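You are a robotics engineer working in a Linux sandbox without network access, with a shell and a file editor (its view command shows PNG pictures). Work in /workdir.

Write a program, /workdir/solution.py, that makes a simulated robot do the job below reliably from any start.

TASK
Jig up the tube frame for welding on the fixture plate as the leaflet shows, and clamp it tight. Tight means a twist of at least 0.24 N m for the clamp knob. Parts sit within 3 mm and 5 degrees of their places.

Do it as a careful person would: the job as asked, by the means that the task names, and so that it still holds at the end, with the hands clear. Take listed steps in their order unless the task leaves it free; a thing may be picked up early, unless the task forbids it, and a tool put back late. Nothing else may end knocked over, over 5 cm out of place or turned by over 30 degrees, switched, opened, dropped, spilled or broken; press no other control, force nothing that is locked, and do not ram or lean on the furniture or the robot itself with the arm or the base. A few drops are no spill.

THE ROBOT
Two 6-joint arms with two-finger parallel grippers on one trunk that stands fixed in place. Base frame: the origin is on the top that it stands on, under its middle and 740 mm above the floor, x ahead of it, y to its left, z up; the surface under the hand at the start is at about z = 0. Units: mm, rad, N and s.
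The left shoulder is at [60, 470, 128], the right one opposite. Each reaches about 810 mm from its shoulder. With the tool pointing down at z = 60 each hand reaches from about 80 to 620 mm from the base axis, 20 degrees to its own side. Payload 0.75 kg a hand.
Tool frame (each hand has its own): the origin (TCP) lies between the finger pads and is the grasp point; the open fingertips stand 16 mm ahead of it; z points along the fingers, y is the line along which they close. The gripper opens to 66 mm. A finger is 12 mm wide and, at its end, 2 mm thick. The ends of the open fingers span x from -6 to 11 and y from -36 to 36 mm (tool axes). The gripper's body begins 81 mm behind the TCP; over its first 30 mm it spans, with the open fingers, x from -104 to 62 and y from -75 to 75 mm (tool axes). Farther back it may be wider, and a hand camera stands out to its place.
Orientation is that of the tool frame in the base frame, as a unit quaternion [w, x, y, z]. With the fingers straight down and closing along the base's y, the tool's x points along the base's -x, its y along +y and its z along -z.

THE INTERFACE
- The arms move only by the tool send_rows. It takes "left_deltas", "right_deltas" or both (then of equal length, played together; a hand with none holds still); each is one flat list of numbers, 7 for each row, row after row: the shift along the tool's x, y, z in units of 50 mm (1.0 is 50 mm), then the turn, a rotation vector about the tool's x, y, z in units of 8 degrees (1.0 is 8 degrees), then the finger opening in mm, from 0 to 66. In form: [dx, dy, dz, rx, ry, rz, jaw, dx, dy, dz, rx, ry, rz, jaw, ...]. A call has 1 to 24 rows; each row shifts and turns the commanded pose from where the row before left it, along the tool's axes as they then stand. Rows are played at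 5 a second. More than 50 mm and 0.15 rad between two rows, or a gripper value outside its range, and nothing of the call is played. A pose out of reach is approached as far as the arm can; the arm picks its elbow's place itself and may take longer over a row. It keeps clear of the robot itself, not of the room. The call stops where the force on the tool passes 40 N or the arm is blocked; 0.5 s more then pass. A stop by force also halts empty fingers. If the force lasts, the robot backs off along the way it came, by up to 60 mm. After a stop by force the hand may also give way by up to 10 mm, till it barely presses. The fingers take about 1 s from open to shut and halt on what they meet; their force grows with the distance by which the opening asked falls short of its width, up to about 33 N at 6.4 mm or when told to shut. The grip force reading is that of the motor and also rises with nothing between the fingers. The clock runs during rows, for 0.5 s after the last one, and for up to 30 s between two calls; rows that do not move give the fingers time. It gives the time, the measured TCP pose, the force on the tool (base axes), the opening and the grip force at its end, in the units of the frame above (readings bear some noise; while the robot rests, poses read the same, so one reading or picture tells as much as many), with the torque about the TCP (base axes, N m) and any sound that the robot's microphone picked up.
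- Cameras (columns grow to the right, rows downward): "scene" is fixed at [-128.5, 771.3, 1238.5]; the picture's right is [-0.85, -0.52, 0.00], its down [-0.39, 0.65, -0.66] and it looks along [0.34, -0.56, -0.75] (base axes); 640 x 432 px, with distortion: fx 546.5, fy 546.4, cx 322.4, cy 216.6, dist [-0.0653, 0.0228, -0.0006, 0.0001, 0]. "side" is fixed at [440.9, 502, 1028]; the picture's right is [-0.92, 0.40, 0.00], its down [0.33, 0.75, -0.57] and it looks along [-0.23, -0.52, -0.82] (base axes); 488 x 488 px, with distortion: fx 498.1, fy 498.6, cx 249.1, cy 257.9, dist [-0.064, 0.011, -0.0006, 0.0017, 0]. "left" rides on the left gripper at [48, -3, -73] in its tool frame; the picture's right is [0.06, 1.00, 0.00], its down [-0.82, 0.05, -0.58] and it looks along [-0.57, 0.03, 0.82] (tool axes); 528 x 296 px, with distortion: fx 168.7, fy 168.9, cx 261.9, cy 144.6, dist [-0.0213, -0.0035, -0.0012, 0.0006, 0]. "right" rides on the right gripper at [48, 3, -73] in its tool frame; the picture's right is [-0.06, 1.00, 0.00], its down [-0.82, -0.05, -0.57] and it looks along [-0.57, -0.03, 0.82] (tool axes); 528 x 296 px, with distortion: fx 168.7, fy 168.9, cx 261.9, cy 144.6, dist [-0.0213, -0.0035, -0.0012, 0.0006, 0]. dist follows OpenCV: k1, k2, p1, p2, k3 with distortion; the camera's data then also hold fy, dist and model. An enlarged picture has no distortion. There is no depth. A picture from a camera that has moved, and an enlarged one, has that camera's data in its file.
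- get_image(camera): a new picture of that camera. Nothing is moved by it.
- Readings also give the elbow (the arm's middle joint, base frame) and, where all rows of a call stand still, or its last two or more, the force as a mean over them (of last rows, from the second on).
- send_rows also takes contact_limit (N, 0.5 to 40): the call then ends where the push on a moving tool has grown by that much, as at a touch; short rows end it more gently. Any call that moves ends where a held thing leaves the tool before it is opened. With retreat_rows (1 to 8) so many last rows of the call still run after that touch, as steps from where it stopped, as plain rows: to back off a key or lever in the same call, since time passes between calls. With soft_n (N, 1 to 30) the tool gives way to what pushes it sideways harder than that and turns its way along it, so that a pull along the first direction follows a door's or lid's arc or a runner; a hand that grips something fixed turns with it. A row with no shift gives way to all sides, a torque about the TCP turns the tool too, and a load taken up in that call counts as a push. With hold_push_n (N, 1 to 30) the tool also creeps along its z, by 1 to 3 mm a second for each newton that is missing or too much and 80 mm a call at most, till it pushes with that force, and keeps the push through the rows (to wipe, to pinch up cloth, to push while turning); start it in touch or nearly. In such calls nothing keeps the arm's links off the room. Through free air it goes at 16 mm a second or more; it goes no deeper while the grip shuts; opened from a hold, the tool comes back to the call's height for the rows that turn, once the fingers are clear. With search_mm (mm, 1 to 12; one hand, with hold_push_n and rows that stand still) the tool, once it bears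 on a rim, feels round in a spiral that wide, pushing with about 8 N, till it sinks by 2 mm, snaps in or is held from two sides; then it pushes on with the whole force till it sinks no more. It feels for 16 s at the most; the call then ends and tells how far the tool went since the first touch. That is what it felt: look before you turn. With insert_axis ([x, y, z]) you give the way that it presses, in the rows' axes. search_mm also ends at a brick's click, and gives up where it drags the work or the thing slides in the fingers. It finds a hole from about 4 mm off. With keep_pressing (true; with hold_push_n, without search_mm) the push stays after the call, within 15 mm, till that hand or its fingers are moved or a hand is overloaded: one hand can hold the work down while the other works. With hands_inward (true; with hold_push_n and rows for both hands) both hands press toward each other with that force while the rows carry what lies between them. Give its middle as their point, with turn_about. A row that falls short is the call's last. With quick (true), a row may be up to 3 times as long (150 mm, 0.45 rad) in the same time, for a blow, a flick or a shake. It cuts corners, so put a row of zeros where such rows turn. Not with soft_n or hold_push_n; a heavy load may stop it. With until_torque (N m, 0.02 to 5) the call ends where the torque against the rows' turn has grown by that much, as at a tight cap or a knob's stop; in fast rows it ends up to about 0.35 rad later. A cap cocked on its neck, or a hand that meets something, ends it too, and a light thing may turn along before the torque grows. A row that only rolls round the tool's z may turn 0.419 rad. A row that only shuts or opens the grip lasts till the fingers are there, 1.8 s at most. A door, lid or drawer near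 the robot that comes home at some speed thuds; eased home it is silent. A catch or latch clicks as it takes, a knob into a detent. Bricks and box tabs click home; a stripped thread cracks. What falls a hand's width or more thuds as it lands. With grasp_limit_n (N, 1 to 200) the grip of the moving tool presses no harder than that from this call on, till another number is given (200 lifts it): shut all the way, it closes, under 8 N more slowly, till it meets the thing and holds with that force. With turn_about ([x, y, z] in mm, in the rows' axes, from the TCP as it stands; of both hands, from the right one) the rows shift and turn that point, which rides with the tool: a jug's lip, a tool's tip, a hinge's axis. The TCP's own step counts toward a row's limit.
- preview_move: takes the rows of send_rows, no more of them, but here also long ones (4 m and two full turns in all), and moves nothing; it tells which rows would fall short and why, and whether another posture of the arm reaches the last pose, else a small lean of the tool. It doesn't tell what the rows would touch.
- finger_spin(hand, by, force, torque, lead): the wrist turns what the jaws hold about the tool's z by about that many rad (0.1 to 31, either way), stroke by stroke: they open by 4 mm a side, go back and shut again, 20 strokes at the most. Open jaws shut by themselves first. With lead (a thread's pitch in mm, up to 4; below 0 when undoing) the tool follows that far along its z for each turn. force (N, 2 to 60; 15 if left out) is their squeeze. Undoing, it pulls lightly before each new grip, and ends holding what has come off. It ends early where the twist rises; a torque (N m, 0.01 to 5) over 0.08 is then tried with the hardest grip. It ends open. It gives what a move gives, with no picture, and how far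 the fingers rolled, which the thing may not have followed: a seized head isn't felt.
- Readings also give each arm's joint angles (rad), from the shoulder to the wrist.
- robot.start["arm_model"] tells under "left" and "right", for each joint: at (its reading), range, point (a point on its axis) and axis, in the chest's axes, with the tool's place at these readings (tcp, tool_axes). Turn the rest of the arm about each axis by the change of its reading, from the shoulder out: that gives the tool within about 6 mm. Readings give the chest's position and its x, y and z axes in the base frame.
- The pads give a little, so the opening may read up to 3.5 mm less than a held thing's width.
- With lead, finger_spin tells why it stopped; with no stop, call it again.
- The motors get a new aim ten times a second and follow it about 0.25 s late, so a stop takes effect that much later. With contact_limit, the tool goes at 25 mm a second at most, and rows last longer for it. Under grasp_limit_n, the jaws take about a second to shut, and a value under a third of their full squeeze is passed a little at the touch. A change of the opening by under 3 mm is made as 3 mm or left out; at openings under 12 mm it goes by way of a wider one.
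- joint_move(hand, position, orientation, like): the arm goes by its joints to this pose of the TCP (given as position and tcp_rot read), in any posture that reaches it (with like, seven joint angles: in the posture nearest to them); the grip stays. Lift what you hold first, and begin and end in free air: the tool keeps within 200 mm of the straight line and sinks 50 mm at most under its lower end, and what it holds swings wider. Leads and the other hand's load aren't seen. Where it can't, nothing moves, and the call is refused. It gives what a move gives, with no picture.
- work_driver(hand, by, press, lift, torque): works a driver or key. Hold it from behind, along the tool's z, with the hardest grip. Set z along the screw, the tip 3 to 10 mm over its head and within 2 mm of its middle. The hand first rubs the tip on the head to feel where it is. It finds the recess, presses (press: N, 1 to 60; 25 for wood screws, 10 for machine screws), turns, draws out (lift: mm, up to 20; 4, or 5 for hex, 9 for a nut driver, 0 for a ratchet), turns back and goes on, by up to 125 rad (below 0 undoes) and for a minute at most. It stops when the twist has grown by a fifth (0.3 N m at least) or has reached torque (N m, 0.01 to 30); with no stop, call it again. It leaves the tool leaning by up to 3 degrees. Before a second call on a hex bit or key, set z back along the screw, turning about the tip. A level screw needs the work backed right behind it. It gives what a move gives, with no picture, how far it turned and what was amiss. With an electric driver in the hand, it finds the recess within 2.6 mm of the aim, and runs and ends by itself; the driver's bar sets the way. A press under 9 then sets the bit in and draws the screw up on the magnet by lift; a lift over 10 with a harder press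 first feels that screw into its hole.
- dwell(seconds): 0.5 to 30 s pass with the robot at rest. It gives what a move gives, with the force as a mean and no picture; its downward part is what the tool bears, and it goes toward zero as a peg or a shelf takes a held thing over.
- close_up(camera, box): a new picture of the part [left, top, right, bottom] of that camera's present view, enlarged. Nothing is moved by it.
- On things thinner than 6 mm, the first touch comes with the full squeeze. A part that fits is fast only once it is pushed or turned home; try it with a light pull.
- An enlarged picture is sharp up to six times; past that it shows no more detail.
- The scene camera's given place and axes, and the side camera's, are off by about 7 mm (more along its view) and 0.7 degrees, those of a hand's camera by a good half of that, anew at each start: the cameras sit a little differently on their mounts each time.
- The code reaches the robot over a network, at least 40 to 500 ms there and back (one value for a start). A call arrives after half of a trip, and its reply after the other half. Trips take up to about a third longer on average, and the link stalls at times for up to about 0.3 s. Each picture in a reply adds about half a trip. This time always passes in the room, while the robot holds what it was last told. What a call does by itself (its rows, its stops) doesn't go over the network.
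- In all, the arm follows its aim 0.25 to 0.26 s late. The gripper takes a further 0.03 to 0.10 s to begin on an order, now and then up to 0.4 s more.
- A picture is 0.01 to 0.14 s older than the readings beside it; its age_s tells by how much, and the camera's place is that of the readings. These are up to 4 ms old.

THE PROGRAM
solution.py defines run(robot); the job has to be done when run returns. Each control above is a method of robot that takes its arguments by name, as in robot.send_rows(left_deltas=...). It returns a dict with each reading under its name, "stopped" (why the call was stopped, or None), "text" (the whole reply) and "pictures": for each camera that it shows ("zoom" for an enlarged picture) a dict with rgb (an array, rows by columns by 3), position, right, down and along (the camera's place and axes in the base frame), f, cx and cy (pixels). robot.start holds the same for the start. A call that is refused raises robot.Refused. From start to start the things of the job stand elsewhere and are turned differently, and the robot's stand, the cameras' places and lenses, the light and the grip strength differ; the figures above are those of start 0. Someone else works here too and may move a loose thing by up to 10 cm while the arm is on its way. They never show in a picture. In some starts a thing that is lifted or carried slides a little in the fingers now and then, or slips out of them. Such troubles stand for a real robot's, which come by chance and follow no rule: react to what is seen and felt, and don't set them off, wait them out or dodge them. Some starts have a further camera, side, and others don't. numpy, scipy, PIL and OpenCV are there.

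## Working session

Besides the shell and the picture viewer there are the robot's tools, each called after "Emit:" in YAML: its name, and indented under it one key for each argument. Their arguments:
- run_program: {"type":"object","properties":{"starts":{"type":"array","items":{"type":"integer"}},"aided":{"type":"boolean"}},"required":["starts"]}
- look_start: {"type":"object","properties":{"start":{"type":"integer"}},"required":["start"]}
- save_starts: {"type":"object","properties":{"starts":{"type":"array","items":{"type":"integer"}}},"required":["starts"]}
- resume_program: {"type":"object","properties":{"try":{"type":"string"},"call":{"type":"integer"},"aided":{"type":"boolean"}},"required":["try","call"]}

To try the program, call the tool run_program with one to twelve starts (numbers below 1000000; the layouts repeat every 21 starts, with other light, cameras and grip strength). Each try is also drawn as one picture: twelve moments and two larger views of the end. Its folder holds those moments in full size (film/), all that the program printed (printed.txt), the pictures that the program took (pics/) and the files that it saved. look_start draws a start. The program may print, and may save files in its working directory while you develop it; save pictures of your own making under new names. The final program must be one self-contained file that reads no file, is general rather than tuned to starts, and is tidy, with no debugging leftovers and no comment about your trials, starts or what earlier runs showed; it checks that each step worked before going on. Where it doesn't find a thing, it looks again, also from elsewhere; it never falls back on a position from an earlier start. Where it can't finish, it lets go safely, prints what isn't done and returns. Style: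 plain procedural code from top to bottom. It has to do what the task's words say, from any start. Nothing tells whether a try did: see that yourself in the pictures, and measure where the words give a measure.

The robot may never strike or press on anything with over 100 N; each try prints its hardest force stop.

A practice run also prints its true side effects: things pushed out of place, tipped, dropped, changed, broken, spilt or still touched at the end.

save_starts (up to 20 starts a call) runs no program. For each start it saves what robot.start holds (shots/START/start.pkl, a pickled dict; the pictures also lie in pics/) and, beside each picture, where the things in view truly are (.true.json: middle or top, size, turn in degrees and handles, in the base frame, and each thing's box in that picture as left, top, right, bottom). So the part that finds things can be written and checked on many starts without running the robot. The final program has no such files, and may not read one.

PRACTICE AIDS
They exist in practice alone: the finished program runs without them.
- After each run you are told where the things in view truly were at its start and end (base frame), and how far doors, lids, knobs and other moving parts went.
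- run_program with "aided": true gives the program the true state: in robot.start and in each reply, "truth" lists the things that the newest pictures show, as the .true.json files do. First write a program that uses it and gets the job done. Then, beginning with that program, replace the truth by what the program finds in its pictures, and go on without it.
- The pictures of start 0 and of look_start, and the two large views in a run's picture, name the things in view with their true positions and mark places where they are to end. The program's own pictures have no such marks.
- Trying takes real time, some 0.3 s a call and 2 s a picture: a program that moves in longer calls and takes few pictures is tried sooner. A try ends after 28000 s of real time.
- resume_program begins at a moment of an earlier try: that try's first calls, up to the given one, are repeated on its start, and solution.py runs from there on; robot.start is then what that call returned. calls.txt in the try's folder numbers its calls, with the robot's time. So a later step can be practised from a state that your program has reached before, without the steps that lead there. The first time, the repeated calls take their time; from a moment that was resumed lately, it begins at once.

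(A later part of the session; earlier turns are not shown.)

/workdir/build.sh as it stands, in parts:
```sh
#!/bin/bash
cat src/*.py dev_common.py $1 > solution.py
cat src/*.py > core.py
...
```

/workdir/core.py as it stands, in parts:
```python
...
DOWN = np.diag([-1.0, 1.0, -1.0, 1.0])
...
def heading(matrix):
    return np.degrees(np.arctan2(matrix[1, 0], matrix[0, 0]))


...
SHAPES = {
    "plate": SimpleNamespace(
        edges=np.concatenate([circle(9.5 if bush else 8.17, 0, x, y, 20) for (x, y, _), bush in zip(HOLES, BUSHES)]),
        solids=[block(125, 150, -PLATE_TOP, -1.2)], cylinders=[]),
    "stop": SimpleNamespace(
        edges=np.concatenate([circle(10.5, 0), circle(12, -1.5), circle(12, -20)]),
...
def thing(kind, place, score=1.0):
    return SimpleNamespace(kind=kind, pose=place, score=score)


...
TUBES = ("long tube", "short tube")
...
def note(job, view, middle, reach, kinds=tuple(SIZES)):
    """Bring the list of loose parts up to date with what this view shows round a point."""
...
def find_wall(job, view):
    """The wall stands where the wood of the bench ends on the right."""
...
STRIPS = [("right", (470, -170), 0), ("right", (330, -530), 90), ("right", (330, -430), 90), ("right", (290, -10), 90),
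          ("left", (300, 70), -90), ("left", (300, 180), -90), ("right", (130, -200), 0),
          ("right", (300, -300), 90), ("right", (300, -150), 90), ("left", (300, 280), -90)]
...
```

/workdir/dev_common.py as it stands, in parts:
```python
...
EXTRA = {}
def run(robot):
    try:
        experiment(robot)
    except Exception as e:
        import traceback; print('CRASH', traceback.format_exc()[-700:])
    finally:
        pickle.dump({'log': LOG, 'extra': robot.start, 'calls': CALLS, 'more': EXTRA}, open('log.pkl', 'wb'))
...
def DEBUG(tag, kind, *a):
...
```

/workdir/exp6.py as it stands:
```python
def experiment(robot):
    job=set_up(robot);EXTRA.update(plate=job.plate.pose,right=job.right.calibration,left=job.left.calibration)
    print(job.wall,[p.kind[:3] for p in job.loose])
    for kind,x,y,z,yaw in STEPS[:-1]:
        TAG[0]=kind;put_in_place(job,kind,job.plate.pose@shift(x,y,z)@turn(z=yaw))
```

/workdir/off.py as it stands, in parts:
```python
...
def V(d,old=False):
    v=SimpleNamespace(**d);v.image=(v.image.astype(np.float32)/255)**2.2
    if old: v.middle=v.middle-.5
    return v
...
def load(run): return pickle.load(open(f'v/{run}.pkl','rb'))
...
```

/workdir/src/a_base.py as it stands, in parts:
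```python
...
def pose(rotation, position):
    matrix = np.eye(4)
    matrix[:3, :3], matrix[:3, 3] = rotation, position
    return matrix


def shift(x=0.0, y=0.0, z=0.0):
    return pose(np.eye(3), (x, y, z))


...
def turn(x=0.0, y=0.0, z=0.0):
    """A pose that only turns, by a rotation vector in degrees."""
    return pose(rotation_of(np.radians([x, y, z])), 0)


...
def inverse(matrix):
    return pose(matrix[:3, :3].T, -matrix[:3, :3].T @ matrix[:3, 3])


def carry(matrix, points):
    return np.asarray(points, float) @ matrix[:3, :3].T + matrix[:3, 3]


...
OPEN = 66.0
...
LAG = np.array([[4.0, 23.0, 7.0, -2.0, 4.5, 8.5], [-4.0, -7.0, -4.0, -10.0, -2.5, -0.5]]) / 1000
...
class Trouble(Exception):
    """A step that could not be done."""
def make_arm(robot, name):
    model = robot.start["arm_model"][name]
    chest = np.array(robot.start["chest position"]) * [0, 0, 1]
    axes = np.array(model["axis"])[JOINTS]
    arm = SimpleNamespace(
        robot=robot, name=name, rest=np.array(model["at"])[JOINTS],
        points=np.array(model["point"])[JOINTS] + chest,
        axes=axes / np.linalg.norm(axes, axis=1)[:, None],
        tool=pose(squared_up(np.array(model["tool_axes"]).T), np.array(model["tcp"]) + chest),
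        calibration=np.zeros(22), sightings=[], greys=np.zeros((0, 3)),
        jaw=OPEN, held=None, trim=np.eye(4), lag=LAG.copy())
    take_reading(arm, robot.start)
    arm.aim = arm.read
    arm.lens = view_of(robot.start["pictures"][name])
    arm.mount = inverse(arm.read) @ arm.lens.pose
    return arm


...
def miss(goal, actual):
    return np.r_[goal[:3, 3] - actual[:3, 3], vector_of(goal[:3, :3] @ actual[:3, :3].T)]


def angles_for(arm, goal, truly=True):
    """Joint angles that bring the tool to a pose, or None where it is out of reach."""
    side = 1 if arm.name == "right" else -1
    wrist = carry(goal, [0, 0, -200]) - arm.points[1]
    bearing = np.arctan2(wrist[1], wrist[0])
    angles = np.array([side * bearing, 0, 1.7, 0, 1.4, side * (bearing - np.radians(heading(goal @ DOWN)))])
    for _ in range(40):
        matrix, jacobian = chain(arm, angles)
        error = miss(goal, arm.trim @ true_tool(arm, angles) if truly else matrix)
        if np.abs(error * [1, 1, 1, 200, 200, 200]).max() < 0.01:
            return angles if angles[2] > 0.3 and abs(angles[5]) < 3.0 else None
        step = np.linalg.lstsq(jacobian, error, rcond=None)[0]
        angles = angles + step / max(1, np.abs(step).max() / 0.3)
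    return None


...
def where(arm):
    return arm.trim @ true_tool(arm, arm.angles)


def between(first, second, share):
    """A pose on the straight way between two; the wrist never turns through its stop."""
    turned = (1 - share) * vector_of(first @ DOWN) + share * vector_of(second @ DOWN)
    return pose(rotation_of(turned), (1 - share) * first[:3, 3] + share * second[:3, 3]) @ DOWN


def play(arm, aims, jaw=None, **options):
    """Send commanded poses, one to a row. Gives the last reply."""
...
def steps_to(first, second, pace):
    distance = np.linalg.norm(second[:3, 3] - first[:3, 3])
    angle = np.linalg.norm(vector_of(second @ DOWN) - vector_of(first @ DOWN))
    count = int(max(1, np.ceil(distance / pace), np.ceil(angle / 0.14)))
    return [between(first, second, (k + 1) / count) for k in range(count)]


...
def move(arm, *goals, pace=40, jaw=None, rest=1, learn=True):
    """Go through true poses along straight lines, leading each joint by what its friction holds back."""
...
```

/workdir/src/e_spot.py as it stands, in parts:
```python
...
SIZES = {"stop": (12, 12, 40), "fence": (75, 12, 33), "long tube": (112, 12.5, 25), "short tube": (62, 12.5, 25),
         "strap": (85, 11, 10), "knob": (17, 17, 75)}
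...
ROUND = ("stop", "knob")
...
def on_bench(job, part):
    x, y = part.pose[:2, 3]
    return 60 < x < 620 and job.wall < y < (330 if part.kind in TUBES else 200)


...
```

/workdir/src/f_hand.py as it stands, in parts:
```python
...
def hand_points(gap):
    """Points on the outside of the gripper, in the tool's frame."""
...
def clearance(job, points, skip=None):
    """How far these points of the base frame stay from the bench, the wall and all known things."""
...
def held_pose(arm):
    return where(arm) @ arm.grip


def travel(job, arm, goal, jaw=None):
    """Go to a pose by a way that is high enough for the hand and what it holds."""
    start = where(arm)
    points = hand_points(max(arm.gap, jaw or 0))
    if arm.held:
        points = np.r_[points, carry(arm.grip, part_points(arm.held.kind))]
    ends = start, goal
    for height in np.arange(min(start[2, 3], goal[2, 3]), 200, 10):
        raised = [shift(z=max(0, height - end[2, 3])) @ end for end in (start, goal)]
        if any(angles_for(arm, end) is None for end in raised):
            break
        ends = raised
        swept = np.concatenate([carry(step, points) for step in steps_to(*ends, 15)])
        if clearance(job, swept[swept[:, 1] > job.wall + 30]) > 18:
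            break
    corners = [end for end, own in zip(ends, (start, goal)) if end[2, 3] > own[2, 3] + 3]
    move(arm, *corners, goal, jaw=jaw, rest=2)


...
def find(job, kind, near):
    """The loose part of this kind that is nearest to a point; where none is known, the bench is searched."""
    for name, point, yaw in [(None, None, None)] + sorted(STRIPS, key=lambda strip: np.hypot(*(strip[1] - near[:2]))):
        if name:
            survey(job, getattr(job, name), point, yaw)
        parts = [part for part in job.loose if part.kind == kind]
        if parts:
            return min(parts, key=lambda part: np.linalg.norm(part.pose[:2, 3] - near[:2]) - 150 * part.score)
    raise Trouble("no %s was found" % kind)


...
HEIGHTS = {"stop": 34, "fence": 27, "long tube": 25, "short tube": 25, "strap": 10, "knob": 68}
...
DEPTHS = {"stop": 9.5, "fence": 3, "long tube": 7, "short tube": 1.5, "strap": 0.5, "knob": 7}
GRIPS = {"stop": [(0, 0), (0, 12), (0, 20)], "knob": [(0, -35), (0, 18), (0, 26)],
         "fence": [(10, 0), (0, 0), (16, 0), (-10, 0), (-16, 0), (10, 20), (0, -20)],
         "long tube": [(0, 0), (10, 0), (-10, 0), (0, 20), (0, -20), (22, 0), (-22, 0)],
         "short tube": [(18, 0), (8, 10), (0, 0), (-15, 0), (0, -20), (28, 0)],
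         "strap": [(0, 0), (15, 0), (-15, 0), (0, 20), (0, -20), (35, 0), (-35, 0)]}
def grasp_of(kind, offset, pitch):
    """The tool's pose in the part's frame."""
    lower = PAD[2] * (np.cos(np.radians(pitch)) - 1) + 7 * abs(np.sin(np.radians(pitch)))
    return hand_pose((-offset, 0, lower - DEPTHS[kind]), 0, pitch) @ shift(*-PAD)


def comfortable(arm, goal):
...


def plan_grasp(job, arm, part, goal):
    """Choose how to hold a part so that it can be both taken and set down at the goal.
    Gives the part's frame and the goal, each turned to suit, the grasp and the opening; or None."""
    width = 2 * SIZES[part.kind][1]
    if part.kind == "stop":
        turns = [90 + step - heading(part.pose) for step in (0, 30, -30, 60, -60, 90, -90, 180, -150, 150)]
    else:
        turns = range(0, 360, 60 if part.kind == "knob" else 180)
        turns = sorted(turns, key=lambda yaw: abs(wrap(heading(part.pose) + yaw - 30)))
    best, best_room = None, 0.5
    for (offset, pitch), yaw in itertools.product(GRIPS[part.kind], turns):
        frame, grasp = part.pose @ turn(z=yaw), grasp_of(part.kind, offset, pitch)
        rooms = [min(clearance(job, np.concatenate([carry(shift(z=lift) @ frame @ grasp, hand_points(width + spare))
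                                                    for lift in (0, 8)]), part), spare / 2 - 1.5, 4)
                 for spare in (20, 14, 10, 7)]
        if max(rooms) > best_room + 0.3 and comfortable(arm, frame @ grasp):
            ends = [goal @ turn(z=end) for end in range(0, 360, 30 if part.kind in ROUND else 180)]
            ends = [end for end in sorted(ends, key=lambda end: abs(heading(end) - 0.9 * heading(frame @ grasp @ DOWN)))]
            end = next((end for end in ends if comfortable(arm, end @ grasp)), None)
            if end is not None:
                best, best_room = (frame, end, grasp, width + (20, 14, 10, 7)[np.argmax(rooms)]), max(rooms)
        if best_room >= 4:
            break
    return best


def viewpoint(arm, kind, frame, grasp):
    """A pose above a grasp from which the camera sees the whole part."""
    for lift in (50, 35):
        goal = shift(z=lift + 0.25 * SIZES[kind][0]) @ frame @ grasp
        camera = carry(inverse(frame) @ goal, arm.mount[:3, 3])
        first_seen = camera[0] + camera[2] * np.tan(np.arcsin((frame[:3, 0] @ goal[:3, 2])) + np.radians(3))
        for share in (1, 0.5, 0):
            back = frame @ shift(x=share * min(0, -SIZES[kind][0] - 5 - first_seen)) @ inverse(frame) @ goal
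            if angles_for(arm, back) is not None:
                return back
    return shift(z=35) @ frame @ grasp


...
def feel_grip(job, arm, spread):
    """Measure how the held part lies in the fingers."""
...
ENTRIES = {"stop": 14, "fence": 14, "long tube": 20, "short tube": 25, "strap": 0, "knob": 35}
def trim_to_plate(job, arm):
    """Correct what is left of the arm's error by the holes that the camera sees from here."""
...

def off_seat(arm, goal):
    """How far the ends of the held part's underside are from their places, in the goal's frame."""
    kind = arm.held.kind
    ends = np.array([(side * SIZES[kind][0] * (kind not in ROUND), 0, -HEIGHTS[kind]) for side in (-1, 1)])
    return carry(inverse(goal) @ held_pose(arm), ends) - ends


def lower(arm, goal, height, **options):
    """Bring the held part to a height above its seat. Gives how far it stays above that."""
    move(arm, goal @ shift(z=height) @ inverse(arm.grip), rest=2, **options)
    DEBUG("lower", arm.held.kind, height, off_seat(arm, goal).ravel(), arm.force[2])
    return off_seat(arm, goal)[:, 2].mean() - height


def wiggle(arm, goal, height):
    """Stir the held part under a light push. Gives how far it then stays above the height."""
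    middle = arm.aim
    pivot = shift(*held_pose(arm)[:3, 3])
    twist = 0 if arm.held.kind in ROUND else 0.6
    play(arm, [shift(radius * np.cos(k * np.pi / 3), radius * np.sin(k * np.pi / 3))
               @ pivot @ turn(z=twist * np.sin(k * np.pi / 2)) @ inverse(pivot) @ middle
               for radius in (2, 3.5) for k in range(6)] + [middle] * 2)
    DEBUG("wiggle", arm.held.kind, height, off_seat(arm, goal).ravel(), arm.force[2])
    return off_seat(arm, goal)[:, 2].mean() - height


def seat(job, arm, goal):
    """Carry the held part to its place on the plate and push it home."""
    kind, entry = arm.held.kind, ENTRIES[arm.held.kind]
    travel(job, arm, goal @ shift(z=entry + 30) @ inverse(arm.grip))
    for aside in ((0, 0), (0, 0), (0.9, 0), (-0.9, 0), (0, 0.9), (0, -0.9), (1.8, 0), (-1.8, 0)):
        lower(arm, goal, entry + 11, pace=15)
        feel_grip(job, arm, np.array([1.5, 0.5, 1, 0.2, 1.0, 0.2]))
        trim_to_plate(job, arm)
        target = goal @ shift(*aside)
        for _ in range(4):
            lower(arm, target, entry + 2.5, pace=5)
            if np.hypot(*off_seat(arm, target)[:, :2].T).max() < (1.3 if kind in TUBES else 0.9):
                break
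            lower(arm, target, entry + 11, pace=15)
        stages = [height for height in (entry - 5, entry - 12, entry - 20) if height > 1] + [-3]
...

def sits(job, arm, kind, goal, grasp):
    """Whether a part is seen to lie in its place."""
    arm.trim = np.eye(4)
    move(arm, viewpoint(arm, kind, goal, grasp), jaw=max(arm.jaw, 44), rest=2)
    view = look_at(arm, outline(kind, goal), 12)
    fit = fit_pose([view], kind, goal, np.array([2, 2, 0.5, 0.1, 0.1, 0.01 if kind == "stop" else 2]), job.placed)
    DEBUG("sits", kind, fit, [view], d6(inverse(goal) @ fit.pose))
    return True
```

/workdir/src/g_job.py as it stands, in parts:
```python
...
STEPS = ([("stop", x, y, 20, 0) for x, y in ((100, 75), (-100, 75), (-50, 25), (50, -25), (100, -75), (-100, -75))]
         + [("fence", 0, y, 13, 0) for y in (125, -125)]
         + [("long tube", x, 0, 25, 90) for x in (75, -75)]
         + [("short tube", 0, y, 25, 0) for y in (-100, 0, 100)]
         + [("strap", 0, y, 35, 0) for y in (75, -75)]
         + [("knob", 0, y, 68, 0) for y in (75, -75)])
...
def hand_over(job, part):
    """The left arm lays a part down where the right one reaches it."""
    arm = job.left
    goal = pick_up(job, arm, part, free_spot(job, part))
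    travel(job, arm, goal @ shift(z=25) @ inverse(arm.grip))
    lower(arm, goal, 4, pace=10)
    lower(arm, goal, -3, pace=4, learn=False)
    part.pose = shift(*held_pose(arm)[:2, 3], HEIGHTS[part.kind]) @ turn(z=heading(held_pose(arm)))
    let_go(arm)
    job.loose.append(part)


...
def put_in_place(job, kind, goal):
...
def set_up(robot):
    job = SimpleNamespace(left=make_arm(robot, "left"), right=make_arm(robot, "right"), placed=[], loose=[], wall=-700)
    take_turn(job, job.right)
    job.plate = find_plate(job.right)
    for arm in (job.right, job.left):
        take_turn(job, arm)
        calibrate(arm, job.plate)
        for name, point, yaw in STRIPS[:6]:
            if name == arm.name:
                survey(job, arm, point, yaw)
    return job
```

```bash
cd /workdir && cat off.py && cat show.py && python3 - <<'E'
import pickle,numpy as np
from core import *
d=pickle.load(open('runs/011_start6/log.pkl','rb'))
for k,l in enumerate(d['log'][:21]): print(k,l['arm'],l['call'],l['tool'][:3,3].round(),round(heading(l['tool']@DOWN)),l['image'].shape)
E
```

```text
import pickle,sys,time
from core import *
from show import sheet
np.set_printoptions(suppress=True,linewidth=200,precision=2)
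def V(d,old=False):
    v=SimpleNamespace(**d);v.image=(v.image.astype(np.float32)/255)**2.2
    if old: v.middle=v.middle-.5
    return v
def rgb(v): return np.uint8(np.round(np.clip(v.image,0,1)**(1/2.2)*255))
def d6(T): return six_of(T)*[1,1,1,57.3,57.3,57.3]
def draw(v,items,s=2,fingers=False):
    im=cv2.resize(rgb(v),None,fx=s,fy=s,interpolation=cv2.INTER_CUBIC)
    if fingers:
        H,W=v.image.shape[:2];g=np.stack(np.meshgrid(np.arange(0,W,3),np.arange(0,H,3)),-1).reshape(-1,2)
        K=np.array([[v.focal[0],0,v.middle[0]],[0,v.focal[1],v.middle[1]],[0,0,1]])
        n=cv2.undistortPoints(g[:,None].astype(float),K,v.lens)[:,0]
        ok=visible(v,carry(v.pose,np.c_[n,np.ones(len(n))]*300),[])
        for u in g[~ok]: im[u[1]*s,u[0]*s]=(255,0,255)
    for pts,col in items:
        for u in (project(v,pts)+.5)*s-.5 if len(pts) else []:
            if np.isfinite(u).all() and abs(u).max()<1e4: cv2.circle(im,(int(u[0]*16),int(u[1]*16)),14,col,-1,cv2.LINE_AA,4)
    return im
def model(v,kind,T,others=(),col=(0,255,0)):
    return carry(T,edges_in_view(v,kind,T,others)[:,:3]),col
def calib007(run,verbose=False):
    D=pickle.load(open(f'runs/{run}/log.pkl','rb'));arm=make_arm(SimpleNamespace(start=D['extra']),'right')
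    L=[V(d,True) for d in D['log'] if d['name']!='scene']
    v=locate_view(arm,L[0]);P=spot_plate(v);plate=thing('plate',shift(*P[:2,3],PLATE_TOP)@turn(z=heading(P)))
    sight_plate(arm,plate,v,P,doubt=3)
    for v in L[1:20]:
        t=time.time();locate_view(arm,v);ok=sight_plate(arm,plate,v,plate.pose,doubt=12)
        if verbose: print(v.name,ok,d6(inverse(plate.pose)@v.pose@arm.sightings[-1][2]),round(time.time()-t,2))
    x,y,z,yaw=arm.calibration[STAND];plate.pose=inverse(nudge([x,y,0,0,0,yaw]))@plate.pose;arm.calibration[STAND]=[0,0,z,0]
    for v in L: locate_view(arm,v)
    return D,arm,plate,L
KIND={'round stop':'stop','fence bar':'fence','clamp strap':'strap','clamp knob':'knob','long tube':'long tube','short tube':'short tube'}
def truth_things(T):
    T=T['things'] if isinstance(T,dict) else T
    return [thing(KIND[t['name']],shift(*t['centre'][:2],t['foot_top_z'][1])@turn(z=t['yaw']+(90 if t['name']=='fence bar' else 0))) for t in T if t['name'] in KIND]
def load(run): return pickle.load(open(f'v/{run}.pkl','rb'))
def load010(s):
    D=pickle.load(open(f'runs/010_start{s}/log.pkl','rb'));arms={n:make_arm(SimpleNamespace(start=D['extra']),n) for n in ('right','left')}
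    for n in arms: arms[n].calibration=D['more'][n].copy()
    x,y,z,yaw=arms['right'].calibration[STAND];G=inverse(nudge([x,y,0,0,0,yaw]));plate=thing('plate',G@D['more']['plate'])
    for a in arms.values(): a.trim=G
    L=[V(d) for d in D['log']]
    for v in L: locate_view(arms[v.arm],v)
    for n,a in arms.items():
        c=[]
        for v in L:
            if v.arm==n and v.name[:3]=='cal':
                p=carry(plate.pose,[(x,y,0) for x in range(-75,76,50) for y in range(-100,101,50)]);p=p[visible(v,p,[])]
                if len(p): c+=list(np.log(sample(cv2.blur(v.image,(7,7)),project(v,p)[None])[0]))
        c=np.array(c);a.white=np.median(c-c[:,1:2],axis=0)
    for v in L: v.white=arms[v.arm].white
    return D,arms,plate,L,truth_things(D['extra']['truth'])
import pickle,sys,numpy as np
from PIL import Image, ImageDraw
def sheet(ims,names,out='v/a.png',cols=3,scale=1.2):
    ims=[Image.fromarray(np.uint8(i)) for i in ims]
    ims=[i.resize((int(i.width*scale),int(i.height*scale)),Image.LANCZOS) for i in ims]
    w=max(i.width for i in ims);h=max(i.height for i in ims)
    W=Image.new('RGB',(w*min(cols,len(ims)),h*((len(ims)+cols-1)//cols)));d=ImageDraw.Draw(W)
    for k,i in enumerate(ims):
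        W.paste(i,((k%cols)*w,(k//cols)*h));d.text(((k%cols)*w+3,(k//cols)*h+3),str(names[k]),fill=(255,255,0))
    W.save(out)
if __name__=='__main__':
    L=pickle.load(open(f'runs/{sys.argv[1]}/log.pkl','rb'))['log']
    idx=eval('np.r_['+sys.argv[2]+']')
    sheet([L[i]['image'] for i in idx],[f"{i} {L[i]['name']}" for i in idx],cols=int(sys.argv[3]) if len(sys.argv)>3 else 3,scale=float(sys.argv[4]) if len(sys.argv)>4 else 1.2)
0 right 2 [ 218. -215.  279.] 0 (296, 528, 3)
1 right 3 [ 262. -213.  161.] 0 (296, 528, 3)
2 right 4 [ 308. -214.  102.] 0 (296, 528, 3)
3 right 5 [ 309. -284.  104.] 90 (296, 528, 3)
4 right 6 [ 377. -282.  102.] 90 (296, 528, 3)
5 right 7 [ 248. -134.  100.] -90 (296, 528, 3)
6 right 8 [ 249. -275.  102.] 0 (296, 528, 3)
7 right 9 [ 327. -135.  101.] 0 (296, 528, 3)
8 right 10 [ 473. -169.  190.] 0 (296, 528, 3)
9 right 11 [ 330. -482.  191.] 90 (296, 528, 3)
10 right 12 [ 327. -380.  189.] 90 (296, 528, 3)
11 right 13 [292.  -9. 188.] 90 (296, 528, 3)
12 left 15 [274. -26. 178.] -90 (296, 528, 3)
13 left 16 [296. -43. 102.] -91 (296, 528, 3)
14 left 17 [246. -44.  98.] -20 (296, 528, 3)
15 left 18 [329. -25.  97.] -140 (296, 528, 3)
16 left 19 [298. -23. 112.] -90 (296, 528, 3)
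17 left 20 [227. -54.  89.] 10 (296, 528, 3)
18 left 21 [302.  22. 189.] -91 (296, 528, 3)
19 left 22 [298. 129. 187.] -90 (296, 528, 3)
20 right 24 [ 416. -422.   90.] 90 (296, 528, 3)
```

```bash
cd /workdir && cat >> off.py <<'E'
def loadrun(run):
    D=pickle.load(open(f'runs/{run}/log.pkl','rb'));L=[V(d) for d in D['log']]
    job=SimpleNamespace(placed=[],loose=[],wall=-700,plate=thing('plate',D['more']['plate']))
    for n in ('left','right'):
        a=make_arm(SimpleNamespace(start=D['extra']),n);a.calibration=D['more'][n].copy();setattr(job,n,a)
    return D,L,job
E
python3 - <<'E'
from off import *
D,L,job=loadrun('011_start6')
for k,(n,p,y) in zip((8,9,10,11,18,19),STRIPS):
    if p[1]<-500: find_wall(job,L[k])
    note(job,L[k],np.array(p),330)
    print(k,[(t.kind[:3],*t.pose[:2,3].round().tolist(),round(heading(t.pose)),round(float(t.score),2)) for t in job.loose if t.kind in TUBES])
E
```

```text
8 []
9 []
10 [('sho', 114.0, -402.0, -30, 0.64)]
11 [('lon', 300.0, 8.0, -3, 0.92), ('sho', 114.0, -402.0, -30, 0.64)]
18 [('lon', 300.0, 8.0, -3, 0.92), ('lon', 302.0, 60.0, 0, 0.92), ('sho', 114.0, -402.0, -30, 0.64), ('sho', 220.0, 106.0, -3, 0.63)]
19 [('sho', 408.0, 144.0, 0, 0.95), ('lon', 300.0, 8.0, -3, 0.92), ('lon', 302.0, 60.0, 0, 0.92), ('sho', 152.0, 176.0, 0, 0.89), ('sho', 220.0, 112.0, -3, 0.88), ('sho', 114.0, -402.0, -30, 0.64)]
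```

```bash
cd /workdir
python3 - <<'E'
import re
def sub(f,a,b,n=1):
    s=open(f).read();assert s.count(a)>=1,(f,a);open(f,'w').write(s.replace(a,b) if n==0 else s.replace(a,b,n))
sub('src/a_base.py',"jaw=OPEN, held=None, trim=np.eye(4), lag=LAG.copy())","jaw=OPEN, held=None, trim=np.eye(4), lag=LAG.copy(), wall=-700)")
sub('src/a_base.py',"            return angles if angles[2] > 0.3 and abs(angles[5]) < 3.0 else None",
"""            knee = arm.points[1][1] + side * 300 * np.sin(angles[0]) * np.sin(angles[1])
            return angles if angles[2] > 0.3 and abs(angles[5]) < 3.0 and knee > arm.wall + 38 else None""")
sub('src/a_base.py','''"""Joint angles that bring the tool to a pose, or None where it is out of reach."""''','''"""Joint angles that bring the tool to a pose, or None where it is out of reach or the upper arm meets the wall."""''')
for f in ('src/e_spot.py','src/f_hand.py'): sub(f,'job.wall','job.right.wall',0)
sub('src/g_job.py',", loose=[], wall=-700)",", loose=[])")
sub('src/e_spot.py',"    return 60 < x < 620 and job.right.wall < y < (330 if part.kind in TUBES else 200)",
"""    clear_of_robot = min(np.hypot(x - arm.points[0][0], y - arm.points[0][1]) for arm in (job.left, job.right)) > 140
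    return clear_of_robot and 60 < x < 620 and job.right.wall < y < (330 if part.kind in TUBES else 200)""")
sub('src/f_hand.py',"- 150 * part.score)","- 1000 * min(part.score, 0.8))")
sub('src/f_hand.py','''    least = min(points[:, 2].min() + 2, points[:, 1].min() - job.right.wall - 6)
    for other in job.loose + job.placed + [job.plate]:
        if other is not skip:
            local = carry(inverse(other.pose), points)
            for solid in SHAPES[other.kind].solids:
                least = min(least, (local @ solid[:, :3].T + solid[:, 3]).max(1).min())
    return least''','''    least = min(points[:, 2].min() + 5, points[:, 1].min() - job.right.wall - 6)
    for other in job.loose + job.placed + [job.plate]:
        if other is not skip:
            local = carry(inverse(other.pose), points)
            for solid in SHAPES[other.kind].solids:
                least = min(least, (local @ solid[:, :3].T + solid[:, 3]).max(1).min())
    return least


def room_for_fingers(job, kind, tool, skip=None):
    """The room that the hand has round a part, and the opening that gives it."""
    width = 2 * SIZES[kind][1]
    return max((min(clearance(job, np.concatenate([carry(shift(z=lift) @ tool, hand_points(width + spare))
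                                                   for lift in (0, 8)]), skip), spare / 2 - 1.5, 4), width + spare)
               for spare in (20, 14, 10, 7))''')
sub('src/f_hand.py','''    corners = [end for end, own in zip(ends, (start, goal)) if end[2, 3] > own[2, 3] + 3]
    move(arm, *corners, goal, jaw=jaw, rest=2)''','''    corners = [ends[0]] * int(ends[0][2, 3] > start[2, 3] + 3)
    if any(angles_for(arm, step) is None for step in steps_to(*ends, 40)):
        corners.append(shift(x=50) @ between(*ends, 0.5))
    corners += [ends[1]] * int(ends[1][2, 3] > goal[2, 3] + 3)
    move(arm, *corners, goal, jaw=jaw, rest=2)''')
s=open('src/f_hand.py').read()
a=s.index("    best, best_room = None, 0.5");b=s.index("def viewpoint")
s=s[:a]+'''    best, best_room = None, 0.2
    for (offset, pitch), yaw in itertools.product(GRIPS[part.kind], turns):
        frame, grasp = part.pose @ turn(z=yaw), grasp_of(part.kind, offset, pitch)
        room, opening = room_for_fingers(job, part.kind, frame @ grasp, part)
        if room > best_room + 0.3 and comfortable(arm, frame @ grasp):
            ends = [goal @ turn(z=end) for end in range(0, 360, 30 if part.kind in ROUND else 180)]
            for end in sorted(ends, key=lambda end: abs(heading(end) - 0.9 * heading(frame @ grasp @ DOWN))):
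                least = min(room, 3 + room_for_fingers(job, part.kind, end @ grasp, part)[0])
                if least > max(best_room + 0.3, min(room, 3) - 0.01) and comfortable(arm, end @ grasp):
                    best, best_room = (frame, end, grasp, opening), least
        if best_room >= 4:
            break
    return best


'''+s[b:]
s=s.replace("    width = 2 * SIZES[part.kind][1]\n    if part.kind == \"stop\":\n        turns","    if part.kind == \"stop\":\n        turns")
a=s.index("def off_seat");b=s.index("def sits")
s=s[:a]+'''def off_seat(arm, goal):
    """How far the ends of the held part's underside are from their places, in the goal's frame."""
    kind = arm.held.kind
    ends = np.array([(side * SIZES[kind][0] * (kind not in ROUND), 0, -HEIGHTS[kind]) for side in (-1, 1)])
    return carry(inverse(goal) @ held_pose(arm), ends) - ends


def bring(arm, goal, **options):
    """Bring the held part to a pose. Gives how far it stays above that."""
    move(arm, goal @ inverse(arm.grip), rest=2, **options)
    DEBUG("bring", arm.held.kind, off_seat(arm, goal).ravel(), arm.force[2])
    return miss(where(arm), goal @ inverse(arm.grip))[2]


def wiggle(arm, goal):
    """Stir the held part under a light push. Gives how far it then stays above a pose."""
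    middle = arm.aim
    pivot = shift(*held_pose(arm)[:3, 3])
    twist = 0 if arm.held.kind in ROUND else 0.6
    play(arm, [shift(radius * np.cos(k * np.pi / 3), radius * np.sin(k * np.pi / 3))
               @ pivot @ turn(z=twist * np.sin(k * np.pi / 2)) @ inverse(pivot) @ middle
               for radius in (2, 3.5) for k in range(6)] + [middle] * 2)
    DEBUG("wiggle", arm.held.kind, off_seat(arm, goal).ravel(), arm.force[2])
    return miss(where(arm), goal @ inverse(arm.grip))[2]


def way_in(kind):
    """The poses, from its seat, through which a part goes in: the last one in free air, then the rest.
    A tube goes in with one end first and is pushed against what that end meets."""
    if kind not in TUBES:
        entry = ENTRIES[kind]
        return [shift(z=height) for height in [entry + 2.5] + list(range(entry - 5, 1, -7))] + [np.eye(4)]
    end = shift(SIZES[kind][0], 0, -HEIGHTS[kind])
    steps = {"long tube": [(-4, 20, 4.5), (-4, 11, 4.5), (-4, 2, 4.5), (3, 2, 4.5), (2, 1, 0), (0, 0, 0)],
             "short tube": [(-3, 28, 6), (-3, 16, 6), (2, 16, 6), (1.5, 14, 0), (0, 6, 0), (0, 0, 0)]}[kind]
    return [shift(x, 0, z) @ end @ turn(y=tilt) @ inverse(end) for x, z, tilt in steps]


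def seat(job, arm, goal):
    """Carry the held part to its place on the plate and push it home."""
    kind = arm.held.kind
    hover, *stages, _ = way_in(kind)
    travel(job, arm, goal @ shift(z=28) @ hover @ inverse(arm.grip))
    for aside in ((0, 0), (0, 0), (0, 1.2), (0, -1.2), (1.2, 0), (-1.2, 0)):
        bring(arm, goal @ shift(z=9) @ hover, pace=15)
        feel_grip(job, arm, np.array([0.4 if kind == "long tube" else 1.5, 0.5, 1, 0.2, 1.0, 0.2]))
        trim_to_plate(job, arm)
        target = goal @ shift(*aside)
        for again in range(3):
            if again:
                bring(arm, target @ shift(z=12) @ hover, pace=15, learn=False)
            bring(arm, target @ hover, pace=5)
            if np.abs(off_seat(arm, target @ hover)[:, :2] * [0.5 if kind in TUBES else 1, 1]).max() < 1.1:
                break
        if all(bring(arm, target @ stage, pace=4, learn=False) < 2.5 or wiggle(arm, target @ stage) < 2.5
               for stage in stages):
            home = target @ shift(z=-PUSH[kind])
            if bring(arm, home, pace=4, learn=False) < PUSH[kind] + 2 or wiggle(arm, home) < PUSH[kind] + 2:
                return
    raise Trouble("the %s does not go into its place" % kind)


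PUSH = {"stop": 3, "fence": 3, "long tube": 3, "short tube": 3, "strap": 2, "knob": 2}


def let_go(job, arm):
    """Take the push off, open the fingers and draw them up."""
    kind, arm.held = arm.held.kind, None
    start = where(arm)
    move(arm, start, rest=0)
    play(arm, [arm.aim], jaw=min(room_for_fingers(job, kind, start)[1], 2 * SIZES[kind][1] + 14))
    move(arm, shift(z=DEPTHS[kind] + 16) @ start, pace=8, rest=0)


'''+s[b:]
open('src/f_hand.py','w').write(s)
sub('src/g_job.py',"let_go(arm)","let_go(job, arm)",0)
sub('src/g_job.py',"    lower(arm, goal, 4, pace=10)\n    lower(arm, goal, -3, pace=4, learn=False)","    bring(arm, goal @ shift(z=4), pace=10)\n    bring(arm, goal @ shift(z=-3), pace=4, learn=False)")
sub('src/g_job.py',"for y in (-100, 0, 100)]","for y in (-99.3, 0, 99.3)]")
s=open('dev_common.py').read()
s=s.replace('''def run(robot):
    try:
        experiment(robot)''','''class Counting:
    def __init__(s, robot): s.r = robot; s.n = 0; s.start = robot.start; s.Refused = robot.Refused
    def __getattr__(s, name):
        def call(**k):
            s.n += 1
            return getattr(s.r, name)(**k)
        return call
def save_state(job, step):
    robot = job.right.robot
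    for a in (job.left, job.right): a.robot = None
    pickle.dump((job, robot.n), open('state_%02d.pkl' % step, 'wb'))
    for a in (job.left, job.right): a.robot = robot
    DEBUG('STATE', str(step), 'call %d' % robot.n)
def load_state(robot, run, step):
    job, robot.n = pickle.load(open('/workdir/runs/%s/state_%02d.pkl' % (run, step), 'rb'))
    for a in (job.left, job.right): a.robot = robot
    EXTRA.update(plate=job.plate.pose, right=job.right.calibration, left=job.left.calibration)
    return job
def run(robot):
    try:
        experiment(Counting(robot))''')
open('dev_common.py','w').write(s)
open('exp6.py','w').write('''def experiment(robot):
    job=set_up(robot);EXTRA.update(plate=job.plate.pose,right=job.right.calibration,left=job.left.calibration)
    print(job.right.wall,len(job.loose))
    for k,(kind,x,y,z,yaw) in enumerate(STEPS[:-1]):
        save_state(job,k)
        TAG[0]=kind;put_in_place(job,kind,job.plate.pose@shift(x,y,z)@turn(z=yaw))
''')
E
sed -i 's/job=SimpleNamespace(placed=\[\],loose=\[\],wall=-700,/job=SimpleNamespace(placed=[],loose=[],/' off.py
./build.sh exp6.py; cat an16.py
```

```text
from off import *
import core
core.DEBUG=lambda *a:None
for s in (0,4):
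    D,arms,plate,L,TT=load010(s)
    for a in arms.values(): a.trim=np.eye(4);a.calibration[STAND]=0
    TT.append(thing('knob',shift(70)@TT[-1].pose))
    for t in TT[-2:]: t.pose=t.pose@turn(z=30)
    job=SimpleNamespace(plate=plate,placed=[],loose=TT,wall=-592,**arms);o=''
    for kind,x,y,z,yaw in STEPS:
        goal=plate.pose@shift(x,y,z)@turn(z=yaw);part=find(job,kind,goal[:3,3]);t=time.time();arm=job.right;p=plan_grasp(job,arm,part,goal)
        if p is None: arm=job.left;g=free_spot(job,part);p=plan_grasp(job,arm,part,g);o+=' LEFT'+str(g[:2,3])
        f,e,g,op=p;vp=viewpoint(arm,kind,f,g)
        print(kind,f[:2,3].round(),o,'yaw %d->%d'%(heading(f@g@DOWN),heading(e@g@DOWN)),'pitch %d'%np.degrees(np.arcsin(-g[0,2])),g[:3,3].round(),op,'view',(vp[:3,3]-(f@g)[:3,3]).round(),'%.1fs'%(time.time()-t),'room %.1f'%clearance(job,carry(e@g,hand_points(2*SIZES[kind][1]+12)),part));o=''
        job.loose=[q for q in job.loose if q is not part];job.placed.append(thing(kind,goal))
    break
```

```bash
cd /workdir && sed -i 's/loose=TT,wall=-592,\*\*arms);o=/loose=TT,**arms);job.right.wall=-592;o=/' an16.py && python3 an16.py && python3 - <<'E'
from off import *
D,L,job=loadrun('011_start6')
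print([round(300*np.sin(c['angles'][0])*np.sin(c['angles'][1])) for c in D['calls'][:24]], min(round(300*np.sin(c['angles'][0])*np.sin(c['angles'][1])) for c in D['calls'][:-1]))
E
```

```text
stop [ 419. -424.]  yaw 90->90 pitch 0 [ 4.  0. -2.] 44 view [ 0.  0. 53.] 0.1s room 3.7
stop [ 474. -425.]  yaw 90->90 pitch 0 [ 4.  0. -2.] 44 view [ 0.  0. 53.] 0.1s room 3.7
stop [ 418. -481.]  yaw 90->90 pitch 0 [ 4.  0. -2.] 44 view [ 0.  0. 53.] 0.1s room 3.7
stop [ 473. -482.]  yaw 90->90 pitch 0 [ 4.  0. -2.] 44 view [ 0.  0. 53.] 0.1s room 3.7
stop [ 416. -538.]  yaw 90->90 pitch 12 [ 5.  0. -1.] 44 view [ 0.  0. 53.] 0.2s room 4.0
stop [ 471. -539.]  yaw 90->90 pitch 12 [ 5.  0. -1.] 44 view [ 0.  0. 53.] 0.2s room 4.0
fence [ 299. -421.]  yaw -1->0 pitch 0 [-6.  0.  5.] 44 view [-34.   1.  69.] 0.1s room 3.2
fence [ 298. -478.]  yaw -1->0 pitch 0 [-6.  0.  5.] 44 view [-34.   1.  69.] 0.1s room 3.2
long tube [295.  -5.]  yaw 0->-89 pitch 0 [4. 0. 1.] 45.0 view [-81.   0.  78.] 0.1s room 5.3
long tube [223.  57.]  yaw -2->-89 pitch 0 [4. 0. 1.] 45.0 view [-81.   3.  78.] 0.1s room 4.1
short tube [238. 118.]  LEFT[250.   0.] yaw -3->0 pitch 0 [-14.   0.   6.] 45.0 view [-12.   1.  66.] 0.4s room 15.2
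short tube [391. 150.]  LEFT[250.   0.] yaw 33->0 pitch 0 [-14.   0.   6.] 45.0 view [-10.  -6.  66.] 0.7s room 15.2
short tube [166. 172.]  LEFT[250.   0.] yaw 6->0 pitch 0 [-14.   0.   6.] 45.0 view [-12.  -1.  66.] 0.4s room 15.2
strap [453. -17.]  yaw 101->0 pitch 0 [-32.   0.   8.] 36 view [  4. -19.  71.] 0.5s room 1.5
strap [ 466. -264.]  yaw 81->0 pitch 0 [4. 0. 8.] 42 view [ -9. -54.  71.] 0.0s room 1.5
knob [ 321. -540.]  yaw -61->-59 pitch -35 [-2.  0.  4.] 54 view [-5. 10. 54.] 0.1s room 17.7
knob [ 251. -540.]  yaw -61->-59 pitch -35 [-2.  0.  4.] 54 view [-5. 10. 54.] 0.1s room 17.7
[-15, -46, -14, 59, -22, 54, 10, -15, 41, 99, -7, -25, 157, -29, 128, 130, 146, 149, 195, 134, 212, 83, -17, 4] -53
```

Emit:
run_program:
  starts: [6]

```text
start 6: the program ran to its end; ended at 672 s after 501 calls; force stops 0; side effects: none; picture: runs/012_start6/film.png
truly, at the start (base frame, mm): round stop middle [424.0, -433.0, 23.0], turned -90.0 degrees; round stop middle [424.0, -490.0, 23.0], turned -90.0 degrees; round stop middle [424.0, -547.0, 23.0], turned -90.0 degrees; round stop middle [479.0, -433.0, 23.0], turned -90.0 degrees; round stop middle [479.0, -490.0, 23.0], turned -90.0 degrees; round stop middle [479.0, -547.0, 23.0], turned -90.0 degrees; fence bar middle [304.0, -434.0, 20.0], turned -90.0 degrees; fence bar middle [304.0, -491.0, 20.0], turned -90.0 degrees; long tube middle [309.0, 0.0, 13.0], turned -4.0 degrees; long tube middle [309.0, 54.0, 13.0], turned 0.0 degrees; short tube middle [228.0, 104.0, 13.0], turned -4.0 degrees; short tube middle [421.0, 134.0, 13.0], turned -2.0 degrees; short tube middle [160.0, 172.0, 13.0], turned 1.0 degrees; clamp strap middle [452.0, -44.0, 5.0], turned -89.0 degrees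; clamp strap middle [471.0, -238.0, 5.0], turned -79.0 degrees; clamp knob middle [259.0, -554.0, 41.0], turned -90.0 degrees
truly, at the end (base frame, mm): round stop middle [400.0, -125.0, 35.0], turned -89.0 degrees; round stop middle [200.0, -125.0, 35.0], turned -89.0 degrees; round stop middle [400.0, -275.0, 35.0], turned -89.0 degrees; round stop middle [250.0, -175.0, 35.0], turned -89.0 degrees; round stop middle [350.0, -225.0, 35.0], turned -89.0 degrees; round stop middle [200.0, -275.0, 35.0], turned -88.0 degrees; fence bar middle [300.0, -75.0, 32.0], turned -90.0 degrees; fence bar middle [300.0, -325.0, 32.0], turned -90.0 degrees; long tube middle [376.0, -201.0, 45.0], turned -90.0 degrees; long tube middle [225.0, -199.0, 45.0], turned 90.0 degrees; short tube middle [302.0, -299.0, 45.0], turned 0.0 degrees; short tube middle [300.0, -201.0, 45.0], turned 0.0 degrees; short tube middle [301.0, -101.0, 45.0], turned 0.0 degrees; clamp strap middle [301.0, -126.0, 62.0], turned 0.0 degrees; clamp strap middle [299.0, -275.0, 62.0], turned 180.0 degrees; clamp knob middle [259.0, -554.0, 41.0], turned -90.0 degrees
-586.0 17
strap: something is in the way of the fingers
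knob: the knob is not where it was
knob: the knob is not where it was
knob: the knob is not where it was
knob: the knob is not where it was
knob: the knob is not where it was
knob: the knob is not where it was
CRASH Traceback (most recent call last):
  File "solution.py", line 1238, in run
    experiment(Counting(robot))
    ~~~~~~~~~~^^^^^^^^^^^^^^^^^
  File "solution.py", line 1259, in experiment
    TAG[0]=kind;put_in_place(job,kind,job.plate.pose@shift(x,y,z)@turn(z=yaw))
                ~~~~~~~~~~~~^^^^^^^^^^^^^^^^^^^^^^^^^^^^^^^^^^^^^^^^^^^^^^^^^^
  File "solution.py", line 1182, in put_in_place
    raise Trouble("the %s could not be put in place" % kind)
<run_path>.Trouble: the knob could not be put in place
```

```bash
cd /workdir && awk '/STATE 8 /{f=1} f' runs/012_start6/notes.txt | sed 's/long tube/LT/;s/short tube/ST/' | cut -c1-90 | grep -v " trim " | head -170
```

```text
171 STATE 8 call 240
172 examine LT sh0.94 n264 #69
177 grasp LT [0.5 1.3 2.2] [1.0 1.4 3.6 0.3 -0.1 -0.4] 24.4
177 grip LT sh0.84 n87 #70 [-0.3 -0.2 0.3 0.0 -0.1 -0.0]
180 bring LT [1.9 -1.1 -0.3 1.8 0.6 1.4] 2.5
180 grip LT sh0.92 n94 #71 [-0.0 -0.6 0.7 0.0 -0.1 -0.2]
181 bring LT [1.9 -1.2 -1.0 1.9 -0.2 0.7] 1.5
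182 bring LT [1.4 -1.8 -6.0 1.4 -2.1 -4.8] -9.4
183 bring LT [1.9 -0.3 0.6 1.9 1.1 1.5] 2.0
184 bring LT [0.2 0.4 0.2 0.2 -0.4 0.3] 1.7
185 bring LT [-0.7 1.2 2.6 -0.7 0.7 1.8] 4.3
186 bring LT [-4.8 -2.1 1.7 -4.8 -0.2 -0.4] -1.7
187 bring LT [-2.5 -1.3 2.5 -2.5 -1.0 0.9] -3.0
188 bring LT [-0.9 1.0 4.8 -0.9 -0.1 2.7] 5.3
188 seated LT [-0.7 0.3 0.8 0.4 0.5 -0.3]
192 sits LT sh0.98 n177 #73 [-0.3 0.5 0.7 -0.0 -0.0 -0.2]
192 STATE 9 call 267
193 examine LT sh0.97 n274 #75
198 grasp LT [-0.3 -0.5 0.1] [-0.0 -0.1 1.4 -0.1 0.1 -0.0] 24.4
198 grip LT sh0.83 n90 #76 [-0.1 0.2 0.2 -0.0 -0.0 -0.0]
201 bring LT [-1.1 0.4 1.1 -1.1 -0.0 1.2] 0.9
201 grip LT sh0.82 n91 #77 [0.0 0.3 -1.1 0.0 -1.2 0.2]
202 bring LT [0.4 0.4 -0.4 0.4 -0.5 -0.4] -3.3
203 bring LT [0.5 0.4 0.5 0.5 -0.6 0.9] 1.0
204 bring LT [-0.5 -0.1 0.8 -0.5 -1.0 1.4] 2.5
205 bring LT [-5.1 0.6 0.7 -5.1 -0.9 -2.1] -0.7
206 bring LT [-2.9 -0.8 0.3 -2.9 -1.1 -0.9] -3.3
207 bring LT [-1.1 -0.8 2.1 -1.1 -1.1 1.7] 12.3
207 seated LT [-1.1 -0.9 -1.1 -0.0 0.1 -0.1]
211 sits LT sh0.98 n177 #79 [1.5 -0.4 -0.3 0.0 0.0 -0.1]
211 STATE 10 call 292
213 examine ST sh0.91 n207 #81
218 grasp ST [-0.3 -0.8 -1.0] [-0.9 -0.7 -0.4 0.0 0.1 -0.2] 24.4
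218 grip ST sh0.75 n69 #82 [-0.2 -0.5 0.1 0.0 -0.1 -0.2]
221 bring ST [1.4 1.7 -0.0 1.4 1.7 -0.6] 3.4
222 bring ST [1.6 1.5 3.1 1.6 1.4 3.5] 14.8
227 examine ST sh0.92 n191 #84
232 grasp ST [-0.6 0.3 0.1] [-0.4 1.2 2.2 0.3 -0.1 -0.1] 24.4
232 grip ST sh0.66 n59 #85 [0.2 0.5 0.1 0.0 -0.1 0.2]
235 bring ST [0.5 -0.1 1.2 0.5 0.1 1.6] 3.0
235 grip ST sh0.73 n66 #86 [-1.0 -0.2 0.8 0.0 0.2 0.0]
236 bring ST [0.7 0.1 1.5 0.7 0.2 1.4] 3.1
237 bring ST [0.1 -0.2 0.9 0.1 -0.5 0.9] 3.2
238 bring ST [-3.2 0.9 0.6 -3.2 1.0 0.1] -0.9
239 bring ST [-2.4 0.7 -1.5 -2.4 0.7 -3.1] -1.8
240 bring ST [-0.6 0.1 0.3 -0.6 -0.1 0.6] 3.4
241 bring ST [-0.2 0.2 3.4 -0.2 0.2 3.9] 20.4
241 seated ST [-0.3 0.2 0.7 0.1 -0.2 0.0]
245 sits ST sh0.85 n83 #88 [0.5 -0.1 0.6 -0.0 0.0 -0.0]
245 STATE 11 call 335
247 examine ST sh0.87 n178 #90
253 grasp ST [-1.2 -0.1 0.1] [-1.1 -0.1 0.4 0.2 0.1 -0.1] 24.4
253 grip ST sh0.74 n68 #91 [-0.1 -0.6 0.2 -0.0 -0.0 -0.1]
256 bring ST [1.2 1.0 -2.4 1.2 1.3 -2.1] 3.2
257 bring ST [1.3 0.8 4.2 1.3 0.6 4.6] 13.4
262 examine ST sh0.94 n214 #93
267 grasp ST [0.3 -0.0 -0.2] [-0.4 0.1 0.5 0.1 0.1 -0.2] 24.4
267 grip ST sh0.70 n64 #94 [0.1 0.1 0.1 0.0 -0.1 -0.2]
270 bring ST [-0.1 0.1 1.6 -0.1 0.1 1.4] 2.5
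270 grip ST sh0.73 n67 #95 [-0.9 0.0 0.6 -0.0 0.4 0.0]
271 bring ST [-1.0 0.1 0.3 -1.0 -0.1 -0.5] 2.9
272 bring ST [-1.4 -0.6 -0.4 -1.4 -0.3 -0.9] 2.9
273 bring ST [-3.4 -0.7 -0.1 -3.4 -0.4 -0.9] -2.3
274 bring ST [-2.3 -0.8 -3.4 -2.3 -0.9 -4.2] -1.1
275 bring ST [-1.5 -0.6 -0.4 -1.5 -0.7 -0.7] 3.0
276 bring ST [-1.6 -0.7 3.8 -1.6 -0.6 3.9] 18.0
276 seated ST [-1.6 -0.6 0.8 0.0 -0.0 0.1]
280 sits ST sh0.99 n97 #97 [0.6 -0.7 0.5 -0.0 0.0 0.2]
280 STATE 12 call 379
282 examine ST sh0.86 n195 #99
288 grasp ST [-1.0 -0.2 0.9] [-1.2 -0.2 1.4 0.2 0.0 -0.0] 24.4
288 grip ST sh0.70 n65 #100 [0.2 -0.1 -0.2 0.0 0.1 0.1]
291 bring ST [-1.9 1.8 -4.0 -1.9 1.1 -4.4] 1.3
292 bring ST [-0.6 -0.2 2.7 -0.6 -0.4 2.6] 12.2
297 examine ST sh0.86 n196 #102
301 grasp ST [-0.2 -0.4 2.5] [-0.6 -0.1 2.7 0.1 0.4 -0.4] 24.4
301 grip ST sh0.70 n64 #103 [0.4 -0.1 0.2 0.0 -0.1 -0.3]
304 bring ST [1.3 -1.0 -3.7 1.3 -0.8 -4.0] -1.3
304 grip ST sh0.81 n73 #104 [0.2 0.2 0.5 -0.0 0.8 0.0]
305 bring ST [0.5 -0.3 -0.6 0.5 -0.2 -1.1] -0.4
306 bring ST [0.0 -0.6 -0.2 0.0 -0.8 -0.3] 2.4
307 bring ST [-2.1 0.7 -1.4 -2.1 0.5 -2.1] -3.2
308 bring ST [-0.7 0.0 -3.1 -0.7 0.5 -3.4] -1.9
309 bring ST [0.1 -0.3 -1.5 0.1 -0.2 -1.7] 2.4
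310 bring ST [0.3 0.3 3.8 0.3 0.1 3.7] 16.2
310 seated ST [0.3 0.3 0.8 -0.2 0.1 -0.1]
314 sits ST sh0.96 n94 #106 [-1.1 0.2 0.4 -0.0 -0.0 -0.2]
314 STATE 13 call 422
315 examine strap sh0.86 n246 #108
321 examine strap sh0.84 n234 #110
325 grasp strap [-2.6 1.3 -0.1] [-2.0 -1.5 1.7 0.0 0.1 0.2] 21.8
325 grip strap sh0.81 n90 #111 [-0.1 -0.9 -0.0 0.0 -0.3 0.1]
328 bring strap [-1.0 -1.5 -1.4 -1.0 -1.3 -1.3] 1.9
328 grip strap sh0.82 n91 #112 [-0.5 0.8 -0.3 0.0 0.3 -0.0]
329 bring strap [-0.1 -0.8 -1.5 -0.1 -0.6 -1.6] 1.4
330 bring strap [0.5 -0.8 1.5 0.5 -0.6 1.9] 8.2
330 seated strap [0.5 -0.7 -0.3 -0.0 -0.1 0.1]
334 sits strap sh0.89 n153 #114 [0.1 -0.5 0.1 0.0 -0.0 0.0]
334 STATE 14 call 450
335 examine strap sh0.85 n263 #116
340 grasp strap [-0.1 -0.5 0.9] [-0.5 0.1 1.1 -0.1 0.1 0.1] 21.8
340 grip strap sh0.83 n92 #117 [-0.8 1.0 0.4 0.0 -0.3 0.1]
343 bring strap [-0.6 -0.3 1.3 -0.6 0.1 1.0] 1.6
343 grip strap sh0.82 n92 #118 [-0.0 -0.8 -0.3 -0.0 0.7 -0.1]
344 bring strap [0.1 -0.1 -0.3 0.1 -0.3 -0.5] 1.9
345 bring strap [-0.1 0.2 1.6 -0.1 0.2 1.5] 14.1
345 seated strap [-0.1 0.2 -0.4 -0.0 0.0 -0.0]
349 sits strap sh0.82 n141 #120 [-1.3 0.5 -0.3 0.0 0.0 0.0]
349 STATE 15 call 471
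350 examine knob sh0.19 n15 #122
353 examine knob sh0.24 n19 #124
356 examine knob sh0.21 n17 #126
359 examine knob sh0.21 n17 #128
362 examine knob sh0.19 n15 #130
365 examine knob sh0.21 n17 #132
```

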